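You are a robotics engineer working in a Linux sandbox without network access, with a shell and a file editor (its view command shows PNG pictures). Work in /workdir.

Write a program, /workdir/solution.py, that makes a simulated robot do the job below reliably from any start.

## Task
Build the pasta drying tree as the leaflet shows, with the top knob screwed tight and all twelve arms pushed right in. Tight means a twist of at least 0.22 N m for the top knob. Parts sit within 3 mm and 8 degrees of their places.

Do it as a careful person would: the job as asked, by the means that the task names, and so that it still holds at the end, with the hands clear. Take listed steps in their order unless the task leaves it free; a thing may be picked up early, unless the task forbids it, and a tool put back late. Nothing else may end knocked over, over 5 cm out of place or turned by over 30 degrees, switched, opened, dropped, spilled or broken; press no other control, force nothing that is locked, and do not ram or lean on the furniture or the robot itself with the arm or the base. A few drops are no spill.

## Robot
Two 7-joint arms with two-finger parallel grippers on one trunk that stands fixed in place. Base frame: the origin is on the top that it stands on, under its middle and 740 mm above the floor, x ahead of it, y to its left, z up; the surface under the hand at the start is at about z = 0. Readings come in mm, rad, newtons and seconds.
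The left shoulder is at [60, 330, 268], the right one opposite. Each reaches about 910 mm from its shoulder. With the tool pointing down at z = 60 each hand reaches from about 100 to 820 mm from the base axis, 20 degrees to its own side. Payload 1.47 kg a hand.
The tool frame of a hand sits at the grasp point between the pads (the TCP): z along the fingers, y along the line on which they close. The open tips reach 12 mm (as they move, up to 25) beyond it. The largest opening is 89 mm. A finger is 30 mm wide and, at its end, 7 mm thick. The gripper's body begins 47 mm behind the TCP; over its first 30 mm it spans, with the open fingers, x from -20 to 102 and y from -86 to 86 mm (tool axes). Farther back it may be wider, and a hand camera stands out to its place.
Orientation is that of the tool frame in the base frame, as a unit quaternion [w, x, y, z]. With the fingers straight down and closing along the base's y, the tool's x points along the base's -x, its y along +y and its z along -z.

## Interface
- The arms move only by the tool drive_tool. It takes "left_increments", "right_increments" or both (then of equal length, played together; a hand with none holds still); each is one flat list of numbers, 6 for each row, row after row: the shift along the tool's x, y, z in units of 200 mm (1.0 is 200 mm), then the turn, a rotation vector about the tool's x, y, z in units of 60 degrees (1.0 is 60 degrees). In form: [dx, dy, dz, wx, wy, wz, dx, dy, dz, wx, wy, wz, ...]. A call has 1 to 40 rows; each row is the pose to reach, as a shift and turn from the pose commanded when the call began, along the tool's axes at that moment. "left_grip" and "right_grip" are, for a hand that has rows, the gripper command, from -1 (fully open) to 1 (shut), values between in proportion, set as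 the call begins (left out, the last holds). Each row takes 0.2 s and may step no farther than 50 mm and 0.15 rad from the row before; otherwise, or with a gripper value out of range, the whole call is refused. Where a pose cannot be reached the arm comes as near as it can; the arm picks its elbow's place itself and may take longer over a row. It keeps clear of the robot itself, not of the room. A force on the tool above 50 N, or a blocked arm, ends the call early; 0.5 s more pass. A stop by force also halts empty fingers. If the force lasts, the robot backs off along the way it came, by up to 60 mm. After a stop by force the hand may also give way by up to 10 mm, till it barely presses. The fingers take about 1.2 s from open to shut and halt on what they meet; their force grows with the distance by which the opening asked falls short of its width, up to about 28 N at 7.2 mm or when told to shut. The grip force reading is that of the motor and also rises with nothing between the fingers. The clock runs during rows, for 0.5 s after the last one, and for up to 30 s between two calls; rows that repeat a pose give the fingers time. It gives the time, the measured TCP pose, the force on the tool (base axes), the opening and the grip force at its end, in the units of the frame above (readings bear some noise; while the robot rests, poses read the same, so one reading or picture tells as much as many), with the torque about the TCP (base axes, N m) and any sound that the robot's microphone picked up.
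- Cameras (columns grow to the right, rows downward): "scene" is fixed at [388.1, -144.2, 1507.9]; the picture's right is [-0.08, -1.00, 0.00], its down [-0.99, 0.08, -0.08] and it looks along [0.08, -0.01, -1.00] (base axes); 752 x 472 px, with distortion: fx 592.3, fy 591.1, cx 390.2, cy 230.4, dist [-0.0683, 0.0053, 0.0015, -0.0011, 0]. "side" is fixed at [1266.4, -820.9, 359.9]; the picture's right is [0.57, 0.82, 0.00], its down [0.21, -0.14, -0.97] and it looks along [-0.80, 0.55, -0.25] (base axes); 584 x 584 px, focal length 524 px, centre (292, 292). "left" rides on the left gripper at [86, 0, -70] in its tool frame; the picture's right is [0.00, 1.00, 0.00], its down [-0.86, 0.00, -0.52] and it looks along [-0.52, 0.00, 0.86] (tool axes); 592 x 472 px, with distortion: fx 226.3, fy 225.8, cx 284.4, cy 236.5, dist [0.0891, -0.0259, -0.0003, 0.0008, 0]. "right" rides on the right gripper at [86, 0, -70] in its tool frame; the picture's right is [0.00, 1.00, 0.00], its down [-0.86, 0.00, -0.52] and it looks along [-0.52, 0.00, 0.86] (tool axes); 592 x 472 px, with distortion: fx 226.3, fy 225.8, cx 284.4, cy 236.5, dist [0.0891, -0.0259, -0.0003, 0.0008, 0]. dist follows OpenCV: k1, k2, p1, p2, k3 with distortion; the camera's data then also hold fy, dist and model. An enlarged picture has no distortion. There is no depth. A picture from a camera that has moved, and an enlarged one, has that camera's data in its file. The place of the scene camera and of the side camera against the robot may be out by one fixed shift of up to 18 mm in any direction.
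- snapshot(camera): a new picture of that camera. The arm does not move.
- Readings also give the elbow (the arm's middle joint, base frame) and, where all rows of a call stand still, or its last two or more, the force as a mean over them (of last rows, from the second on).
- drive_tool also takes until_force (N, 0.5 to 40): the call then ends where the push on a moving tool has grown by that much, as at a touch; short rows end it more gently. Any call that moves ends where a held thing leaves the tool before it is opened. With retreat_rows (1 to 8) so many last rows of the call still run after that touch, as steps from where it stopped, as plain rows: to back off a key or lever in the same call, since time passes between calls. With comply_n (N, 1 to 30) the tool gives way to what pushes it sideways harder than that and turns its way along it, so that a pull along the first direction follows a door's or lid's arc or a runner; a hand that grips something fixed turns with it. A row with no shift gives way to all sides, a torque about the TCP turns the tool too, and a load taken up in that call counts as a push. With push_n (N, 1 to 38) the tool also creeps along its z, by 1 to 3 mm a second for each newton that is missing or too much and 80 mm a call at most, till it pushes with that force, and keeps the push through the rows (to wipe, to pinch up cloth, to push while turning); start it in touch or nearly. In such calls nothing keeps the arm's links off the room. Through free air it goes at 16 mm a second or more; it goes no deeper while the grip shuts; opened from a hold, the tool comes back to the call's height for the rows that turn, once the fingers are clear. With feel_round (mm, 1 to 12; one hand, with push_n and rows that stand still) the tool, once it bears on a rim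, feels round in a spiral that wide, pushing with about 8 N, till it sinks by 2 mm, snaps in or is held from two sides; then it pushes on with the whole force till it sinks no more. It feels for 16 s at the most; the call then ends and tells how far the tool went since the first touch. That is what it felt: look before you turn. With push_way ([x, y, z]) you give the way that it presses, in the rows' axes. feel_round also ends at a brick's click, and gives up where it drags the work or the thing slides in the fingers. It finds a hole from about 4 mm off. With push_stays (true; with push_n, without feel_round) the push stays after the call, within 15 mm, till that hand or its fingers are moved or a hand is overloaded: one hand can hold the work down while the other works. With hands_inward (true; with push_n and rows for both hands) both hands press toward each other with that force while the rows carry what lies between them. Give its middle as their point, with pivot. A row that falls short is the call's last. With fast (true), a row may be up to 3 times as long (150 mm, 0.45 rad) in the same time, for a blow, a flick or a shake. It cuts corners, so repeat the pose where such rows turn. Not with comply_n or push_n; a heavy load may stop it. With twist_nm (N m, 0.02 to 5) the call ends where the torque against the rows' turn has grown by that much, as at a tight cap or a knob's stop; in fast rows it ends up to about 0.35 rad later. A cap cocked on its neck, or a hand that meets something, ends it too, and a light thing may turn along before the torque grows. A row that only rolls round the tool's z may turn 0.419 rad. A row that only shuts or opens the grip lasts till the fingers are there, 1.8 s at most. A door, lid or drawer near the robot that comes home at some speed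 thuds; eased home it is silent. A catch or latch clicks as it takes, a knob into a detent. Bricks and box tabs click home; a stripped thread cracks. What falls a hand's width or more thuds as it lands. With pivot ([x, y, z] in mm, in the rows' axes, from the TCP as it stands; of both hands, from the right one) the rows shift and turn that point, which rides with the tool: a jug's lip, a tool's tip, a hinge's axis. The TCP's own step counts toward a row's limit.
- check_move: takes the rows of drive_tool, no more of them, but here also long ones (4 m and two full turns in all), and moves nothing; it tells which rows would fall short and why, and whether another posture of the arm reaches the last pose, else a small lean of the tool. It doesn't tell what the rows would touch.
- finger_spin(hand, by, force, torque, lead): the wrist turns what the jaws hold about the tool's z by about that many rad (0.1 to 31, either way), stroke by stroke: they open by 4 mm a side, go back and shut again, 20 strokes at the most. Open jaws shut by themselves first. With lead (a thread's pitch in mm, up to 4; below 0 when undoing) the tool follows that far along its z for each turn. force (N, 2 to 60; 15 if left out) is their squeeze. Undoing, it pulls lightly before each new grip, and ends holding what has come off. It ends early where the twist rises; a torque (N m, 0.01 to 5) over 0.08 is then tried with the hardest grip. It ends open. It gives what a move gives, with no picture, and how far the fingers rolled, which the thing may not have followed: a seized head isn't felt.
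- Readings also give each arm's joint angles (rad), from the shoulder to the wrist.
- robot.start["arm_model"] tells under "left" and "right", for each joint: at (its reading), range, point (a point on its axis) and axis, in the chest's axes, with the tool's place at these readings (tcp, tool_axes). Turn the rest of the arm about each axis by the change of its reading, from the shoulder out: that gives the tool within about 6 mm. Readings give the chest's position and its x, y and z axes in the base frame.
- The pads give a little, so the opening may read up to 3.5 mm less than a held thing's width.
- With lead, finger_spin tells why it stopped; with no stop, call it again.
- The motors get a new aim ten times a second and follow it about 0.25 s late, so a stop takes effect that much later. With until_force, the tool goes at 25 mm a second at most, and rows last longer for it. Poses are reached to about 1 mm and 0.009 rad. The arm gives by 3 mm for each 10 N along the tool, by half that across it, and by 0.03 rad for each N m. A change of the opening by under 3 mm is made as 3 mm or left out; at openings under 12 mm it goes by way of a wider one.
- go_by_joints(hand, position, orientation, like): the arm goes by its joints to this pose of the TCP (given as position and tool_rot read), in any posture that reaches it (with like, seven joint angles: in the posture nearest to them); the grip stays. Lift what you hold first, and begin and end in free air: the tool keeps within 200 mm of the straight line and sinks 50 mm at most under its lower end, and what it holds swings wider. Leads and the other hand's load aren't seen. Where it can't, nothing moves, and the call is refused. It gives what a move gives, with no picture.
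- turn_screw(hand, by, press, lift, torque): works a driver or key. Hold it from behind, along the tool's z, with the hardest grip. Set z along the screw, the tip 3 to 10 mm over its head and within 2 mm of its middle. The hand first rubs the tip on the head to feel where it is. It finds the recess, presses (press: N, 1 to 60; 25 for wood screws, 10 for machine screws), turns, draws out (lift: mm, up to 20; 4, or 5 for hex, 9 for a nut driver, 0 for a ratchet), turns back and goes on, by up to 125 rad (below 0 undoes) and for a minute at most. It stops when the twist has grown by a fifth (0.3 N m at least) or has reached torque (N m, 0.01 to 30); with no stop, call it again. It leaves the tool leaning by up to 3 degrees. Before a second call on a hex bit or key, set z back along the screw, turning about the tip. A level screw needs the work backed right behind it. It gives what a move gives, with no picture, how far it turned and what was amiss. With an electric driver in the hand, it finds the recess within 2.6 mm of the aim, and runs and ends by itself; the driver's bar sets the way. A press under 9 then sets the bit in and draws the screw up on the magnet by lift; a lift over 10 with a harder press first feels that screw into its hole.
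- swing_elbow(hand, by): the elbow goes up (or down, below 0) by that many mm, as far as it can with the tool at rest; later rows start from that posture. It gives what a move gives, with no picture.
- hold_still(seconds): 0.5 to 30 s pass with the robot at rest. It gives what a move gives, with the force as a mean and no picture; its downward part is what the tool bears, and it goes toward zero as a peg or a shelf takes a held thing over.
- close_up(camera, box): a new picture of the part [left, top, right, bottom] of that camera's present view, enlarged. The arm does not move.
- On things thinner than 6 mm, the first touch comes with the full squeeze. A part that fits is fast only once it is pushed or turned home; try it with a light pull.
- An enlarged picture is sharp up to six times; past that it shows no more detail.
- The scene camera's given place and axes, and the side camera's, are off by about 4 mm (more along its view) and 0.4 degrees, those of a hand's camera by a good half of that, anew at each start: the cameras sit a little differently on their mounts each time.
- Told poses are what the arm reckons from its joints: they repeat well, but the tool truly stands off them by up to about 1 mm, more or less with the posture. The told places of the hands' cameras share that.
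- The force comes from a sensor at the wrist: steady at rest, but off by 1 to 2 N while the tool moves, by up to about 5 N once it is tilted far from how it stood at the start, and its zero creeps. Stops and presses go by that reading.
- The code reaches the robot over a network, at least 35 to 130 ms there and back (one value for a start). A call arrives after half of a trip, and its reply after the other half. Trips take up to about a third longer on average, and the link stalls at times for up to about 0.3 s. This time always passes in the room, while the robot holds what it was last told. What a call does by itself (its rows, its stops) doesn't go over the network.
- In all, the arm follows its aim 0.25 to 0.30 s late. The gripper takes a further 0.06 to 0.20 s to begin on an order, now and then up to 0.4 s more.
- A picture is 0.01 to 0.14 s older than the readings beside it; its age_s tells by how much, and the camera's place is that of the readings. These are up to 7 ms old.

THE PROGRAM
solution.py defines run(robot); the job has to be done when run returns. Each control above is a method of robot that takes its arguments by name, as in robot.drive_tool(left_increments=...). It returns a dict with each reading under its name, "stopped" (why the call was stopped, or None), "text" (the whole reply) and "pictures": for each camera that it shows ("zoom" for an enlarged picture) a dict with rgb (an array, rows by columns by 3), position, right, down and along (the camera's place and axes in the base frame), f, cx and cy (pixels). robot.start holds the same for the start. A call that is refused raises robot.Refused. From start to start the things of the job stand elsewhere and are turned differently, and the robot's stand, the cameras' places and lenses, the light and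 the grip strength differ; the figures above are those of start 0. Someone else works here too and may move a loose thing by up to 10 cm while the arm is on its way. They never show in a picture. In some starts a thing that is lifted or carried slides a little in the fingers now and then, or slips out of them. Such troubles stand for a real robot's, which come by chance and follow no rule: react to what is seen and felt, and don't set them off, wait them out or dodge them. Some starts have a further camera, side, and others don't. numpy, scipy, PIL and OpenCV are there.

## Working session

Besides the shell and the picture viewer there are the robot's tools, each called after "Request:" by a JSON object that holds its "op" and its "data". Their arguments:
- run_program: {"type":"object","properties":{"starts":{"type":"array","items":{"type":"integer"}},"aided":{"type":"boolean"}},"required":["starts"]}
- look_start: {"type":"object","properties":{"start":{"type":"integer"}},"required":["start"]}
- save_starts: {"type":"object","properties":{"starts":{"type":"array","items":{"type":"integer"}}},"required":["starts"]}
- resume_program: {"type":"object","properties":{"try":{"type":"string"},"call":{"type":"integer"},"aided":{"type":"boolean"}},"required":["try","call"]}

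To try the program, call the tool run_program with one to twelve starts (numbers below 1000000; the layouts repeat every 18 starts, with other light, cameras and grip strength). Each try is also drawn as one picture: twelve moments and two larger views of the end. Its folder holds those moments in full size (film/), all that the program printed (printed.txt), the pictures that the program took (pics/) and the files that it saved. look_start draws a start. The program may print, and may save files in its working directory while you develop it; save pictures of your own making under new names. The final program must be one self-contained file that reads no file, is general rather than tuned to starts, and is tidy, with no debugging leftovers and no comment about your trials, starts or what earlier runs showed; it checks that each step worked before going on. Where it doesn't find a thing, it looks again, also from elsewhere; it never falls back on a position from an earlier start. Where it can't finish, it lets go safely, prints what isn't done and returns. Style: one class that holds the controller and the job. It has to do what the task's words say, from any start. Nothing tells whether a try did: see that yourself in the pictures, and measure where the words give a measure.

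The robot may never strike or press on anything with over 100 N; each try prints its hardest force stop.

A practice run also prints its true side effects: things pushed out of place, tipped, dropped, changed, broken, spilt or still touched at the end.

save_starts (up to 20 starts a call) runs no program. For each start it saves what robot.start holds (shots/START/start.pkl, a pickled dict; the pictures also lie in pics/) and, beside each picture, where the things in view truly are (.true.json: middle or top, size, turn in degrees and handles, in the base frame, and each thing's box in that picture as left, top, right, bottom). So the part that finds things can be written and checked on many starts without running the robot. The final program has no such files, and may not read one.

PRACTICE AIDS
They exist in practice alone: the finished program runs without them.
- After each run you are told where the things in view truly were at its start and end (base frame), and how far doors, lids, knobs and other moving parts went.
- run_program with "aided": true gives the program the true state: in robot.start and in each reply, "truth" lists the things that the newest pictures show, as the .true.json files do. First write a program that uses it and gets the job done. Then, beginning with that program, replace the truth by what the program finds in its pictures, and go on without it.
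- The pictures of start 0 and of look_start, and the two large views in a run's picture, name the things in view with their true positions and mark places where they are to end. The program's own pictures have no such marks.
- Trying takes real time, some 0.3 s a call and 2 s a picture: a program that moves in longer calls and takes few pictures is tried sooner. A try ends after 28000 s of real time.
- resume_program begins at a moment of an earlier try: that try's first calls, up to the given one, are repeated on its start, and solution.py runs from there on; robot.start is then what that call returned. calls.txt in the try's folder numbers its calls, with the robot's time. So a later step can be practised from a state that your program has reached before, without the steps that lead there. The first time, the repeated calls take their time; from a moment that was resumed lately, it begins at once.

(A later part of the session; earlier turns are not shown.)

```bash
cd /workdir; wc -l src/*; cat src/a_head.py src/b_geom.py src/b_parts.py
```

```text
    37 src/a_head.py
   168 src/b_geom.py
    57 src/b_parts.py
   136 src/c_find.py
    66 src/c_room.py
   140 src/c_vision.py
   321 src/d_robot.py
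   197 src/e_see.py
   347 src/f_job.py
   263 src/g_arms.py
    65 src/h_main.py
    31 src/t_survey.py
    85 src/z_dev.py
  1913 total
"""Builds the pasta drying tree with two arms, guided by the hand cameras.

Lengths are in mm, forces in N; a pose is a 4 x 4 matrix in the base frame.
A part's frame has its origin at the end that leads when it is fitted, and z along its axis.
"""
from functools import partial

import cv2
import numpy as np
from scipy import ndimage
from scipy.spatial.transform import Rotation

HANDS = ('left', 'right')
OTHER = {'left': 'right', 'right': 'left'}
DEG = np.pi / 180
UP = np.array([0., 0., 1.])
FLOOR = -740.

# The arms: the left one mirrors the right one. The joints turn about z and y in turn.
MIRROR = {'left': np.array([-1., 1, -1, 1, -1, 1, -1]), 'right': np.ones(7)}
SHOULDER = {'left': np.array([60., 330, 268]), 'right': np.array([60., -330, 268])}
LINKS = np.array([[0, 0, 0], [0, 0, 0], [0, 0, 0], [52.5, 0, 293], [-77.5, 0, 342.5], [0, 0, 0], [-76, 0, 97],
                  [0, 0, 149.9]])
LOWEST = np.array([-3.054, -2.024, -3.054, -0.052, -3.054, -1.658, -3.054])
HIGHEST = np.array([3.054, 2.059, 3.054, 3.159, 3.054, 3.106, 3.054])
# Balls that cover an arm: link, x, y, z, radius. Link 7 is the tool.
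ARM_BALLS = np.array([
    (0, 0, 0, -220, 62), (0, 0, 0, -150, 56), (0, 0, 0, -75, 56), (0, 0, 0, 0, 62), (1, 0, 80, 0, 64),
    (1, 0, 75, 70, 60), (1, 0, 35, 130, 60), (2, 0, 0, 190, 55), (2, 25, 0, 245, 58), (3, 0, 0, 0, 60),
    (3, 0, -80, 0, 60), (3, -40, -75, 60, 56), (3, -72, -35, 115, 56), (3, -77, 0, 170, 48), (4, 0, -25, -120, 46),
    (4, 0, -65, -65, 42), (4, 0, -65, 0, 48), (5, 0, 0, 0, 54), (5, -40, 0, 0, 52), (5, -76, 0, 0, 52),
    (5, -76, 0, 50, 48), (7, 0, 0, -150, 46), (7, 0, 0, -112, 46), (7, 0, 20, -75, 32), (7, 0, -20, -75, 32),
    (7, -36, 0, -92, 28), (7, 88, 0, -74, 22), (7, 55, 0, -95, 16)], float)
# Capsules are rows of two ends and a radius.
MAST = np.array([(0, 0, 0, 0, 0, 40, 52), (60, 0, 85, -60, 0, 95, 36), (-25, 0, 100, -125, 0, 600, 24),
                 (-125, 0, 600, -100, 0, 790, 40)], float)
MAP_CORNER, MAP_CELL, MAP_SHAPE = np.array([-600., -1100, 0]), 10., (170, 180, 75)


def unit(v):
    v = np.asarray(v, float)
    return v / (np.linalg.norm(v, axis=-1, keepdims=True) + 1e-12)


def pose(p=(0, 0, 0), R=None):
    T = np.eye(4)
    T[:3, 3] = p
    if R is not None:
        T[:3, :3] = R
    return T


def shift(x=0., y=0., z=0.):
    return pose((x, y, z))


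def turn(x=0., y=0., z=0.):
    return pose(R=Rotation.from_rotvec((x, y, z)).as_matrix())


def nudge(v):
    """The pose of a shift v[:3] and a rotation vector v[3:]."""
    return shift(*v[:3]) @ turn(*v[3:6])


def offset(T):
    """The shift and the rotation vector of a pose."""
    return np.r_[T[:3, 3], Rotation.from_matrix(T[:3, :3]).as_rotvec()]


def inv(T):
    return pose(-T[:3, :3].T @ T[:3, 3], T[:3, :3].T)


def put(T, points):
    return np.asarray(points, float) @ T[:3, :3].T + T[:3, 3]


def heading(angle):
    return np.array([np.cos(angle), np.sin(angle), 0.])


def bearing(v):
    return np.arctan2(v[1], v[0])


def wrap(angle, period=2 * np.pi):
    return (angle + period / 2) % period - period / 2


def level(origin, axis):
    """The frame of a rod that starts at origin and runs along axis, with y upward."""
    z = unit(axis)
    x = unit(np.cross(UP, z))
    return pose(origin, np.c_[x, np.cross(z, x), z])


def downward(p, camera_side, lean=0.):
    """A tool pose at p with the fingers down, then leaning toward the side that the camera is on."""
    return pose(p) @ turn(z=camera_side) @ turn(x=np.pi) @ turn(y=lean)


def capsule_gaps(points, capsules):
    """The distance from each point to the nearest of the capsules."""
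    a, d = capsules[:, :3], capsules[:, 3:6] - capsules[:, :3]
    length2 = (d * d).sum(1) + 1e-9
    along = points @ d.T - (a * d).sum(1)
    t = np.clip(along / length2, 0, 1)
    square = (points * points).sum(-1)[..., None] - 2 * points @ a.T + (a * a).sum(1) + t * (t * length2 - 2 * along)
    return (np.sqrt(np.maximum(square, 0)) - capsules[:, 6]).min(-1)


def rotations(angles, axis):
    i, j = (axis + 1) % 3, (axis + 2) % 3
    R = np.zeros((len(angles), 3, 3))
    R[:, axis, axis] = 1
    R[:, i, i] = R[:, j, j] = np.cos(angles)
    R[:, j, i] = np.sin(angles)
    R[:, i, j] = -R[:, j, i]
    return R


def link_frames(hand, Q):
    """Origins and axes of the seven links and the tool, for each row of joint angles."""
    Q = np.atleast_2d(Q) * MIRROR[hand]
    P, R = np.zeros((len(Q), 8, 3)), np.zeros((len(Q), 8, 3, 3))
    p, axes = SHOULDER[hand], np.eye(3)
    for j in range(8):
        p = p + axes @ LINKS[j]
        axes = axes @ (rotations(Q[:, j], 2 - j % 2) if j < 7 else np.diag([-1., -1, 1]))
        P[:, j], R[:, j] = p, axes
    return P, R


def tool_pose(hand, q):
    P, R = link_frames(hand, q)
    return pose(P[0, 7], R[0, 7])


def jacobians(hand, P, R):
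    axes = np.stack([R[:, j, :, 2 - j % 2] for j in range(7)], 1) * MIRROR[hand][:, None]
    return np.concatenate([np.cross(axes, P[:, 7:] - P[:, :7]), axes], 2).transpose(0, 2, 1)


def solve_joints(hand, T, samples=90):
    """All postures that put the tool at T, for evenly spaced angles of the last joint."""
    q7 = np.linspace(LOWEST[6], HIGHEST[6], samples)
    R6 = T[:3, :3] @ rotations(np.pi - q7, 2)
    wrist = T[:3, 3] - LINKS[7, 2] * T[:3, 2] - R6 @ LINKS[6] - SHOULDER[hand]
    reach = np.linalg.norm(wrist, axis=1)
    upper, fore = np.linalg.norm(LINKS[3:5], axis=1)
    bend = (reach ** 2 - upper ** 2 - fore ** 2) / (2 * upper * fore)
    ok = np.abs(bend) < 1
    q7, R6, u = q7[ok], R6[ok], unit(wrist[ok])
    q4 = np.arccos(bend[ok]) + np.arctan2(np.abs(LINKS[3:5, 0]), LINKS[3:5, 2]).sum()
    R4 = rotations(q4, 1)
    u0 = unit(LINKS[3] + R4 @ LINKS[4])
    v0 = np.cross([0, 1, 0], u0)
    along = (R6[:, :, 1] * u).sum(1)
    across = R6[:, :, 1] - along[:, None] * u
    swivel = -(R4[:, :, 2] * u0).sum(1) * along / ((R4[:, :, 2] * v0).sum(1) * np.linalg.norm(across, axis=1) + 1e-12)
    ok = np.abs(swivel) < 1
    q4, q7, R4, R6, u, u0, v0, across, swivel = (a[ok] for a in (q4, q7, R4, R6, u, u0, v0, unit(across), swivel))
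    found = []
    for side in (1, -1):
        v = swivel[:, None] * across + side * np.sqrt(1 - swivel[:, None] ** 2) * np.cross(u, across)
        R3 = np.stack([u, v, np.cross(u, v)], 2) @ np.stack([u0, v0, np.cross(u0, v0)], 1)
        M = (R3 @ R4).transpose(0, 2, 1) @ R6
        q5, q6 = np.arctan2(-M[:, 0, 1], M[:, 1, 1]), np.arctan2(-M[:, 2, 0], M[:, 2, 2])
        for s in (1, -1):
            found.append(np.c_[np.arctan2(s * R3[:, 1, 2], s * R3[:, 0, 2]), s * np.arccos(np.clip(R3[:, 2, 2], -1, 1)),
                               np.arctan2(s * R3[:, 2, 1], -s * R3[:, 2, 0]), q4, q5, q6, q7])
    Q = np.vstack(found)
    return Q[((Q > LOWEST) & (Q < HIGHEST)).all(1)] * MIRROR[hand]


def follow(hand, Q, T):
    """Carries postures on to the tool pose T with the least joint motion; also tells which got there."""
    weights = np.array([1, 1, 1, 200, 200, 200.])
    for _ in range(12):
        P, R = link_frames(hand, Q)
        miss = np.c_[T[:3, 3] - P[:, 7], Rotation.from_matrix(T[:3, :3] @ R[:, 7].transpose(0, 2, 1)).as_rotvec()]
        miss *= weights
        there = np.abs(miss).max(1) < 1
        if there.all():
            break
        J = jacobians(hand, P, R) * weights[:, None]
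        step = (J.transpose(0, 2, 1) @ np.linalg.solve(J @ J.transpose(0, 2, 1) + 25 * np.eye(6), miss[..., None]))[..., 0]
        Q = Q + step * np.minimum(1, .3 / (np.abs(step).max(1, keepdims=True) + 1e-9))
    return Q, there


def joint_room(Q):
    return np.minimum(Q - LOWEST, HIGHEST - Q)


def fingertip(width):
    """How far the fingers reach beyond the TCP at some opening."""
    return 24.7 - 12.7 * (width / 89) ** 2


def beads(capsules):
    """Balls along capsules, as rows of centre and radius."""
    return np.vstack([np.zeros((0, 4))] + [np.linspace(c[[0, 1, 2, 6]], c[3:], int(np.linalg.norm(c[3:6] - c[:3]) / c[6]) + 2)
                                           for c in capsules])


def hole_frame(hole):
    """The frame of an arm's hole on the tree's axis, with z pointing outward. Odd holes are in the lower hub."""
    return level(UP * (223 if hole % 2 else 271), heading(hole * 30 * DEG))


def pair(hole):
    """The two opposite holes that the hands work on together."""
    return {'left': (hole + 6) % 12, 'right': hole}


def rod_grip(along, above, lean):
    """The tool's pose on a rod: over its y side, leaning so that fingers and camera face its leading end."""
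    return shift(0, above, along) @ turn(x=90 * DEG + lean) @ turn(z=-90 * DEG)


# Solids are coaxial: low end, high end, radius, fillet, is it a hexagon. Holes: frame, radius, is it a hexagon.
ARM_HOLES = [(hole_frame(hole) @ shift(z=28.9), 5.95, False) for hole in range(12)]
SHAPES = dict(
    foot=dict(solids=[(0, 18, 84.9, 1.4, False), (18, 44, 18.95, 1.6, False)],
              holes=[(shift(z=44), 8.1, True), (shift(62, 0, 44), 5.3, False)]),
    post=dict(solids=[(0, 25, 7.8, 2, True), (25, 190.4, 14.05, 1.2, False), (190.5, 265, 7, 1.2, True),
                      (265, 275, 3.8, 1, False)]),
    wand=dict(solids=[(0, 148.5, 4.9, 1.1, False), (148.5, 180, 7.9, 2.7, False)]),
    **{name: dict(solids=[(0, 28, 29, 2, False)],
                  holes=[(shift(z=28.1), 7.16, True)] + [(shift(z=-z) @ T, *rest) for T, *rest in ARM_HOLES[odd::2]])
       for name, z, odd in (('cherry', 209, 1), ('walnut', 257, 0))},
    spacer=dict(solids=[(0, 20, 16, 1, False)], holes=[(shift(z=20), 8.5, False)]),
    knob=dict(solids=[(0, 16, 12.9, .4, False), (16, 30.3, 17.75, 1.1, False)]),
    arm=dict(solids=[(0, 150, 6, 1, False)]))
# The places of the trunk's parts in the foot's frame, in the leaflet's order.
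SEATS = dict(post=shift(z=19), wand=shift(62, 0, 18), cherry=shift(z=209), spacer=shift(z=237), walnut=shift(z=257),
             knob=shift(z=285))
CUP = dict(solids=[(0, 26.2, 9.3, .1, False)])
# Edges of the open fingers, and the hand camera's usual place, in the tool frame.
FINGER = np.array([[(11.9, 53.2, 14.3), (11.8, 49, 14.2)], [(11.8, 54.5, 12.2), (11.8, 54.6, -1.3)],
                   [(11.9, 55.5, -5.4), (11.9, 55.7, -23.5)], [(10.4, 44.4, 10.1), (-6.9, 44.4, 10)],
                   [(-12.9, 44.2, 4.6), (-13, 44.2, -22.6)]])
FINGERS = dict(lines=np.vstack([FINGER, FINGER * [1, -1, 1]]))
CAMERA = shift(86, 0, -70) @ turn(y=-31.27 * DEG) @ turn(z=90 * DEG)
RODS = ('post', 'wand', 'arm')
# How each part stands out: weights for lightness, redness and blueness; the contrast; heights of what is spotted;
# how far from its middle or axis the two colours are taken; the least share of its edges that must show.
LOOKS = dict(foot=((.3, -1, 1), .45, [10], (64, 102), .65), post=((1, 0, 0), .25, [30.2, 14], (0, 20), .62),
             cherry=((0, 1, 0), .3, [14], (20, 39), .62), walnut=((-.6, -.5, 1), .35, [14], (20, 39), .72),
             wand=((0, 1, 0), .22, [20.5, 7], (0, 11), .6), arm=((1, 0, 0), .22, [22, 6], (0, 11), .7),
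             spacer=((-1, 0, 0), .7, [20], (3, 12), .68), knob=((-.6, -.5, 1), .35, [18], (11, 26), .8))
MAP = np.stack(np.meshgrid(*(MAP_CORNER[i] + MAP_CELL * np.arange(MAP_SHAPE[i]) for i in (0, 1)), 0., indexing='ij'), -1)[:, :, 0]
ARM_GRIP = rod_grip(100, 12, 30 * DEG)
END_PUSH = rod_grip(168, 6, 8 * DEG)  # the narrow side of the shut fingers bears on the arm's outer end
END_FOR_END = shift(z=150) @ turn(y=np.pi)
FACINGS = np.arange(-180, 31, 15) * DEG  # directions from the tree's axis to the right hand
HOME = 12.3  # from the tree's axis to the inner end of an arm that is right in
# What the fingers take hold of: its width, their opening before, and the TCP's height on a standing part.
GRIPS = dict(foot=(37.6, 56, 42), post=(28, 46, None), wand=(10, 26, None), cherry=(58, 74, 35), spacer=(32, 48, 28),
             walnut=(58, 74, 30), knob=(35.5, 51, 36), arm=(12, 24, None))
```

```bash
cd /workdir; cat src/d_robot.py
```

```text
class TreeBuilder:
    """Drives the robot and builds the tree. A step that fails raises RuntimeError and can be tried again."""

    def __init__(self, robot):
        self.robot = robot
        self.now = robot.start
        self.random = np.random.default_rng(0)
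        self.lens, self.mount = {}, {}  # for each hand: a whole picture of its camera, and that camera's place
        self.held = dict.fromkeys(HANDS)  # name and pose in the tool frame
        self.source = {}  # where each hand took its part
        self.zero = {}  # each hand's force reading in free air
        self.cloud = np.zeros((0, 3))  # points of the room
        self.known = np.zeros(MAP_SHAPE[:2], bool)  # cells that the robot has been over
        self.room = None  # the distance to the nearest furniture, for each cell and height
        self.table = np.zeros(MAP_SHAPE[:2], bool)
        self.bare = np.zeros(MAP_SHAPE[:2], bool)
        self.unseen = np.ones(MAP_SHAPE[:2])
        self.loose = []  # name, pose and certainty of the parts on the table
        self.slots = []  # empty places in the racks
        self.ready, self.setbacks = False, 0
        self.site = self.ease = None  # where the tree is to stand, and the costs of the facings there
        self.tree = None  # the foot's frame, once it stands where the tree is built
        self.fitted, self.tight = [], False
        self.arms = {}  # for each filled hole: is its arm right in

    # ----- readings and plain moves

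    def call(self, name, **arguments):
        reply = getattr(self.robot, name)(**arguments)
        if 'left_position' in reply:
            self.now = reply
        return reply

    def tool(self, hand):
        w, x, y, z = self.now[hand + '_tool_rot']
        return pose(self.now[hand + '_position'], Rotation.from_quat([x, y, z, w]).as_matrix())

    def joints(self, hand):
        return np.array(self.now[hand + '_joint angles'])

    def force(self, hand):
        return np.array(self.now[hand + '_force'])

    def opening(self, hand):
        return self.now[hand + '_opening']

    def drive(self, rows, width=None, **options):
        """Plays equally long lists of tool poses, one for each hand given; tells whether they ran to their end."""
        for first in range(0, len(next(iter(rows.values()))), 40):
            arguments = dict(options)
            for hand, poses in rows.items():
                steps = [offset(inv(self.tool(hand)) @ T) / np.repeat([200, 60 * DEG], 3) for T in poses[first:first + 40]]
                arguments[hand + '_increments'] = np.ravel(steps).tolist()
                if width is not None:
                    arguments[hand + '_grip'] = float(np.clip(1 - width / 44.6, -1, 1))
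            reply = self.call('drive_tool', **arguments)
            if reply['stopped'] or 'out of reach' in reply['text']:
                return False
        return True

    def move(self, goals, step=25., rest=1, **options):
        """Moves the tools straight to their goals, then rests for some rows."""
        ways = {hand: offset(inv(self.tool(hand)) @ T) for hand, T in goals.items()}
        n = 1 + int(max(max(np.linalg.norm(v[:3]) / step, np.linalg.norm(v[3:]) / .1) for v in ways.values()))
        return self.drive({hand: [self.tool(hand) @ nudge(v * min(i / n, 1)) for i in range(1, n + 1 + rest)]
                           for hand, v in ways.items()}, **options)

    def go(self, goals, step=25., **options):
        """A move that has to arrive."""
        self.move(goals, step, **options)
        for hand, T in goals.items():
            if np.abs(offset(inv(T) @ self.tool(hand)) * np.repeat([1, 100], 3)).max() > 5:
                raise RuntimeError(f'the {hand} hand did not get to its place')

    def rise(self, hands, height, step=25., **options):
        return self.move({hand: shift(z=height) @ self.tool(hand) for hand in hands}, step, 0, **options)

    def grip(self, hands, width, rest=0):
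        self.drive({hand: [self.tool(hand)] * (1 + rest) for hand in hands}, width)

    def lower(self, hand, goal, force, careful=(0, 12)):
        """Goes to goal till the tool meets something, slowest within the given distances from it; tells if it got there."""
        start, rows = self.tool(hand), []
        way = offset(inv(goal) @ start)
        whole = left = np.linalg.norm(way[:3])
        while left > 0:
            left = max(0, left - (2 if careful[0] <= left - 2 <= careful[1] else 5))
            rows.append(goal @ nudge(way * left / whole))
        return self.drive({hand: rows + [goal]}, until_force=force)

    def tare(self, hands):
        self.grip(hands, None, 2)
        self.zero.update({hand: self.force(hand) for hand in hands})

    def press(self, frames, holds, force, floor=-np.inf):
        """Feeds parts into holes in short steps, giving way sideways, till they push with a force; below 0 it pulls.

        Each hand's frame has z out of its hole, and its hold is the part's pose in the tool frame. Two hands are
        kept in balance. It also ends where the sum of the parts' z sinks to floor. Returns these z and the pushes."""
        hands = list(frames)
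        for step in range(40):
            errors = np.array([offset(inv(frames[hand]) @ self.tool(hand) @ holds[hand]) for hand in hands])
            felt = np.array([(self.force(hand) - self.zero[hand]) @ frames[hand][:3, :3] for hand in hands])
            heights, pushes = errors[:, 2], felt[:, 2]
            self.log('   ', force, errors[:, :3].ravel().round(1), np.degrees(errors[:, 3:]).ravel().round(1), felt.ravel().round(1))  #D
            if step == 0:
                first = heights
            if force > 0:
                there = pushes.min() > force - 1 or heights.sum() < floor or np.abs(felt[:, :2]).max() > 12
            else:
                there = pushes.max() < force + 1 or (heights - first).max() > 13
            if there or (step and self.now['stopped']):
                break
            advance = np.clip(.55 * (np.clip(force, pushes.max() - 7, pushes.min() + 4) - pushes), -4, 2.2)
            if force > 0 and pushes.max() < 2:
                advance[heights < heights.max() - 4] = 0
                advance /= 5 if np.abs(errors[:, :2]).max() > 1.2 and step % 3 < 2 else 1
            slack = np.sign(felt[:, :2]) * np.maximum(np.abs(felt[:, :2]) - .6, 0) * (pushes < 8)[:, None]
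            rows = {}
            for hand, error, aside, ahead in zip(hands, errors, .25 * slack, advance):
                goal = nudge(np.r_[.4 * error[:2] + aside, error[2] - ahead, .4 * error[3:]])
                rows[hand] = [frames[hand] @ goal @ inv(holds[hand])] * 2
                frames[hand] = frames[hand] @ shift(*aside)
            self.drive(rows)
        return heights, pushes

    # ----- keeping clear

    def balls(self, hand, Q, width=None, load=None):
        """Centres and radii of balls that cover the arm, its fingers and what they carry."""
        half = (self.opening(hand) if width is None else width) / 2
        fingers = [(7, 0, side * y, z, r) for side in (1, -1)
                   for y, z, r in ((half + 3, 6, 16), (half + 16, -22, 20), (half / 2 + 36, -48, 20))]
        table = np.vstack([ARM_BALLS * [1, 1, MIRROR[hand][0], 1, 1], fingers])
        load = load or self.held[hand]
        if load:
            name, hold = load
            shell = cover(name)
            table = np.vstack([table, np.c_[np.full(len(shell), 7), put(hold, shell[:, :3]), shell[:, 3]]])
        P, R = link_frames(hand, Q)
        link = table[:, 0].astype(int)
        return P[:, link] + np.einsum('nkij,kj->nki', R[:, link], table[:, 1:4]), table[:, 4]

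    def as_capsules(self, hand, q, **hand_state):
        centres, radii = self.balls(hand, q, **hand_state)
        return np.c_[centres[0], centres[0], radii]

    def clearance(self, hand, Q, things, other, floor=45., working=False, **hand_state):
        """The least gap of each posture to the room, the things, the other arm and the arm's own root.

        At work the fingers and their load may come close to the table and the things."""
        centres, radii = self.balls(hand, Q, **hand_state)
        body = len(ARM_BALLS)
        near = slice(4, body if working else None)
        gaps = [capsule_gaps(centres[:, 4:], np.vstack([MAST, other])) - radii[4:] - 15,
                capsule_gaps(centres[:, near], things) - radii[near] if len(things) else np.full((len(centres), 1), 999.),
                centres[:, near, 2][:, 5:] - radii[near][5:] - floor,
                (np.linalg.norm(centres[:, 17:, None] - centres[:, None, :9], axis=3) - radii[17:, None]
                 - radii[:9]).min(2) - 10]
        if self.room is not None:
            cells = ((centres[:, 5:] - MAP_CORNER) / MAP_CELL).reshape(-1, 3).T
            gaps.append(ndimage.map_coordinates(self.room, cells, order=1, mode='nearest').reshape(len(centres), -1)
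                        - radii[5:])
        return np.min([gap.min(1) for gap in gaps], 0)

    def postures(self, hand, poses, things=None, other=None, floors=None, samples=90, **hand_state):
        """Rates the ways to pass through some tool poses: the first in free air, the others at work.

        Returns the costs and, for each way, its posture at every pose; the cheapest way comes first."""
        things = self.standing() if things is None else things
        other = self.as_capsules(OTHER[hand], self.joints(OTHER[hand]))[:4] if other is None else other
        Q = solve_joints(hand, poses[0], samples)
        Q = Q[(link_frames(hand, Q)[0][:, 3, 2] > 300) & (joint_room(Q).min(1) > .12)]
        ways, cost = Q[:, None], np.zeros(len(Q))
        for i, T in enumerate(poses):
            if not len(ways):
                break
            Q, there = follow(hand, ways[:, -1], T)
            gap = self.clearance(hand, Q, things, other, floors[i] if floors else 30 * (i == 0), i > 0, **hand_state)
            elbow = link_frames(hand, Q)[0][:, 3, 2]
            strain = (25 * (np.maximum(0, .55 - joint_room(Q)) ** 2).sum(1) + 12 * np.maximum(0, 1.1 - Q[:, 3]) ** 2
                      + (np.maximum(0, 40 - gap) / 18) ** 2 + (560 - elbow) / 90 + np.abs(Q - ways[:, -1]).max(1) ** 2)
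            ok = there & (gap > 6) & (joint_room(Q).min(1) > .12) & (Q[:, 3] > .65)
            ways, cost = np.concatenate([ways, Q[:, None]], 1)[ok], np.maximum(cost, strain)[ok]
        order = np.argsort(cost)
        return cost[order], ways[order, 1:]

    def route(self, hand, goal, floor):
        """A list of postures from the present one to goal, with straight free legs between them, or None."""
        start, things = self.joints(hand), self.standing()
        other = self.as_capsules(OTHER[hand], self.joints(OTHER[hand]))
        ends = self.clearance(hand, [start, goal], things, other, floor)

        def free(a, b):
            Q = np.linspace(a, b, int(np.abs(b - a).max() / .025) + 2)
            # The margin shrinks toward the two ends, down to what they have themselves.
            margin = np.minimum(ends[0] - 1 + 60 * np.abs(Q - start).max(1), ends[1] - 1 + 60 * np.abs(Q - goal).max(1))
            return (self.clearance(hand, Q, things, other, floor) > np.minimum(margin, 28)).all()

        def escapes(q):
            T = tool_pose(hand, q)
            for back, rise in ((0, 130), (70, 0), (60, 100), (140, 40), (0, 260)):
                Q, there = follow(hand, q[None], shift(z=rise) @ T @ shift(z=-back))
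                if there[0] and joint_room(Q).min() > .05 and free(q, Q[0]):
                    yield Q[0], 0

        if free(start, goal):
            return [start, goal]
        trees = [[(start, None), *escapes(start)], [(goal, None), *escapes(goal)]]
        links = [(i, j) for i in range(len(trees[0])) for j in range(len(trees[1]))]
        link = next((pair for pair in links if free(trees[0][pair[0]][0], trees[1][pair[1]][0])), None)
        for attempt in range(1500):
            if link:
                break
            side = attempt % 2
            spread = .5 + min(attempt / 200, 1.5)
            target = np.clip(start + (goal - start) * self.random.random() + self.random.normal(0, spread, 7),
                             LOWEST + .1, HIGHEST - .1)
            i = int(np.argmin([np.linalg.norm(q - target) for q, _ in trees[side]]))
            q = trees[side][i][0]
            new = q + (target - q) * min(1, .7 / np.linalg.norm(target - q))
            if link_frames(hand, new)[0][0, 3, 2] < 300 or not free(q, new):
                continue
            trees[side].append((new, i))
            j = int(np.argmin([np.linalg.norm(q - new) for q, _ in trees[1 - side]]))
            if free(new, trees[1 - side][j][0]):
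                link = (j, len(trees[1]) - 1) if side else (len(trees[0]) - 1, j)
        if not link:
            return None
        halves = []
        for tree, i in zip(trees, link):
            halves.append([])
            while i is not None:
                q, i = tree[i]
                halves[-1].append(q)
        path, short = halves[0][::-1] + halves[1], [start]
        while len(path) > 1:
            path = path[next(i for i in range(len(path) - 1, 0, -1) if i == 1 or free(path[0], path[i])):]
            short.append(path[0])
        return short

    def swing(self, hand, q):
        """Takes the arm by its joints to a posture close by; tells whether it got there."""
        T, came = tool_pose(hand, q), self.joints(hand)
        x, y, z, w = Rotation.from_matrix(T[:3, :3]).as_quat().tolist()
        try:
            reply = self.call('go_by_joints', hand=hand, position=T[:3, 3].tolist(), orientation=[w, x, y, z], like=q.tolist())
        except self.robot.Refused:
            return False
        if reply['stopped']:
            self.move({hand: tool_pose(hand, .3 * came + .7 * self.joints(hand))})
            raise RuntimeError(f'the {hand} arm met something')
        return np.abs(self.joints(hand) - q).max() < .35

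    def travel(self, hand, goal, floor=45.):
        """Takes the arm to the posture goal through free air; tells whether it got there."""
        for stride in (1., .5, .25):
            path = self.route(hand, goal, floor)
            if path is None:
                return False
            if all(self.swing(hand, q) for a, b in zip(path, path[1:])
                   for q in np.linspace(a, b, int(np.abs(b - a).max() / stride) + 2)[1:]):
                return True
        return False

    def distinct(self, hand, cost, ways, most, inertia=.12):
        """Some clearly different ways that are cheap and near to the arm's posture, with their costs."""
        if not len(cost):
            return cost, ways
        cost, chosen = cost + inertia * ((ways[:, 0] - self.joints(hand)) ** 2).sum(1), []
        for i in np.argsort(cost):
            if len(chosen) < most and all(np.abs(ways[i, 0] - ways[j, 0]).max() > .2 + 1.5 / most for j in chosen):
                chosen.append(i)
        return cost[chosen], ways[chosen]

    def make_way(self, hand, zone, margin=45):
        """Takes an arm out of a zone of capsules, unless it is clear of it."""
        def gaps(Q):
            centres, radii = self.balls(hand, Q)
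            return (capsule_gaps(centres[:, 7:], zone) - radii[7:]).min(1)

        if gaps(self.joints(hand))[0] > margin:
            return
        other = self.as_capsules(OTHER[hand], self.joints(OTHER[hand]))
        outward = np.sign(SHOULDER[hand][1])
        options = [self.postures(hand, [downward(SHOULDER[hand] + radius * heading(outward * way * DEG) + rise * UP, side * DEG)],
                                 other=other, samples=30)
                   for radius, rise in ((260, 260), (400, 220)) for way in (-10, 20, 50, 80) for side in (0, 120, 240)]
        cost, ways = (np.concatenate(part) for part in zip(*options))
        if len(cost):
            cost = cost + (np.maximum(0, margin + 80 - gaps(ways[:, 0])) / 40) ** 2
            any(self.travel(hand, way[0]) for way in self.distinct(hand, cost, ways, 3)[1])

    def enter(self, hand, way, view=()):
        """Takes the arm to the first posture of a way, with the other arm clear of that way and of a view."""
        zone = np.vstack([self.as_capsules(hand, q) for q in way] + list(view))
        self.make_way(OTHER[hand], zone, 30)
        if self.travel(hand, way[0]):
            return True
        passage = [self.as_capsules(hand, q) for q in np.linspace(self.joints(hand), way[0], 6)]
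        self.make_way(OTHER[hand], np.vstack([zone] + passage), 120)
        return self.travel(hand, way[0])

    def reach(self, hand, poses, view=(), **options):
        """Takes the tool to the first of the poses, in a posture from which it can pass through the others."""
        if not any(self.enter(hand, way, view) for way in self.distinct(hand, *self.postures(hand, poses, **options), 3)[1]):
            raise RuntimeError(f'the {hand} hand found no way')

    def effort(self, hand, poses, **options):
        """The cost of the best way through some poses, from where the arm is."""
        return min(self.distinct(hand, *self.postures(hand, poses, samples=45, **options), 1)[0], default=np.inf)

    def standing(self):
        """Capsules for as much of the tree as is built."""
        if self.tree is None:
            return np.zeros((0, 7))
        return np.array([capsule(name, self.tree @ SEATS[name]) for name in self.fitted]
                        + [capsule('arm', self.tree @ hole_frame(hole) @ shift(z=HOME + 3)) for hole in self.arms]
                        ).reshape(-1, 7)
```

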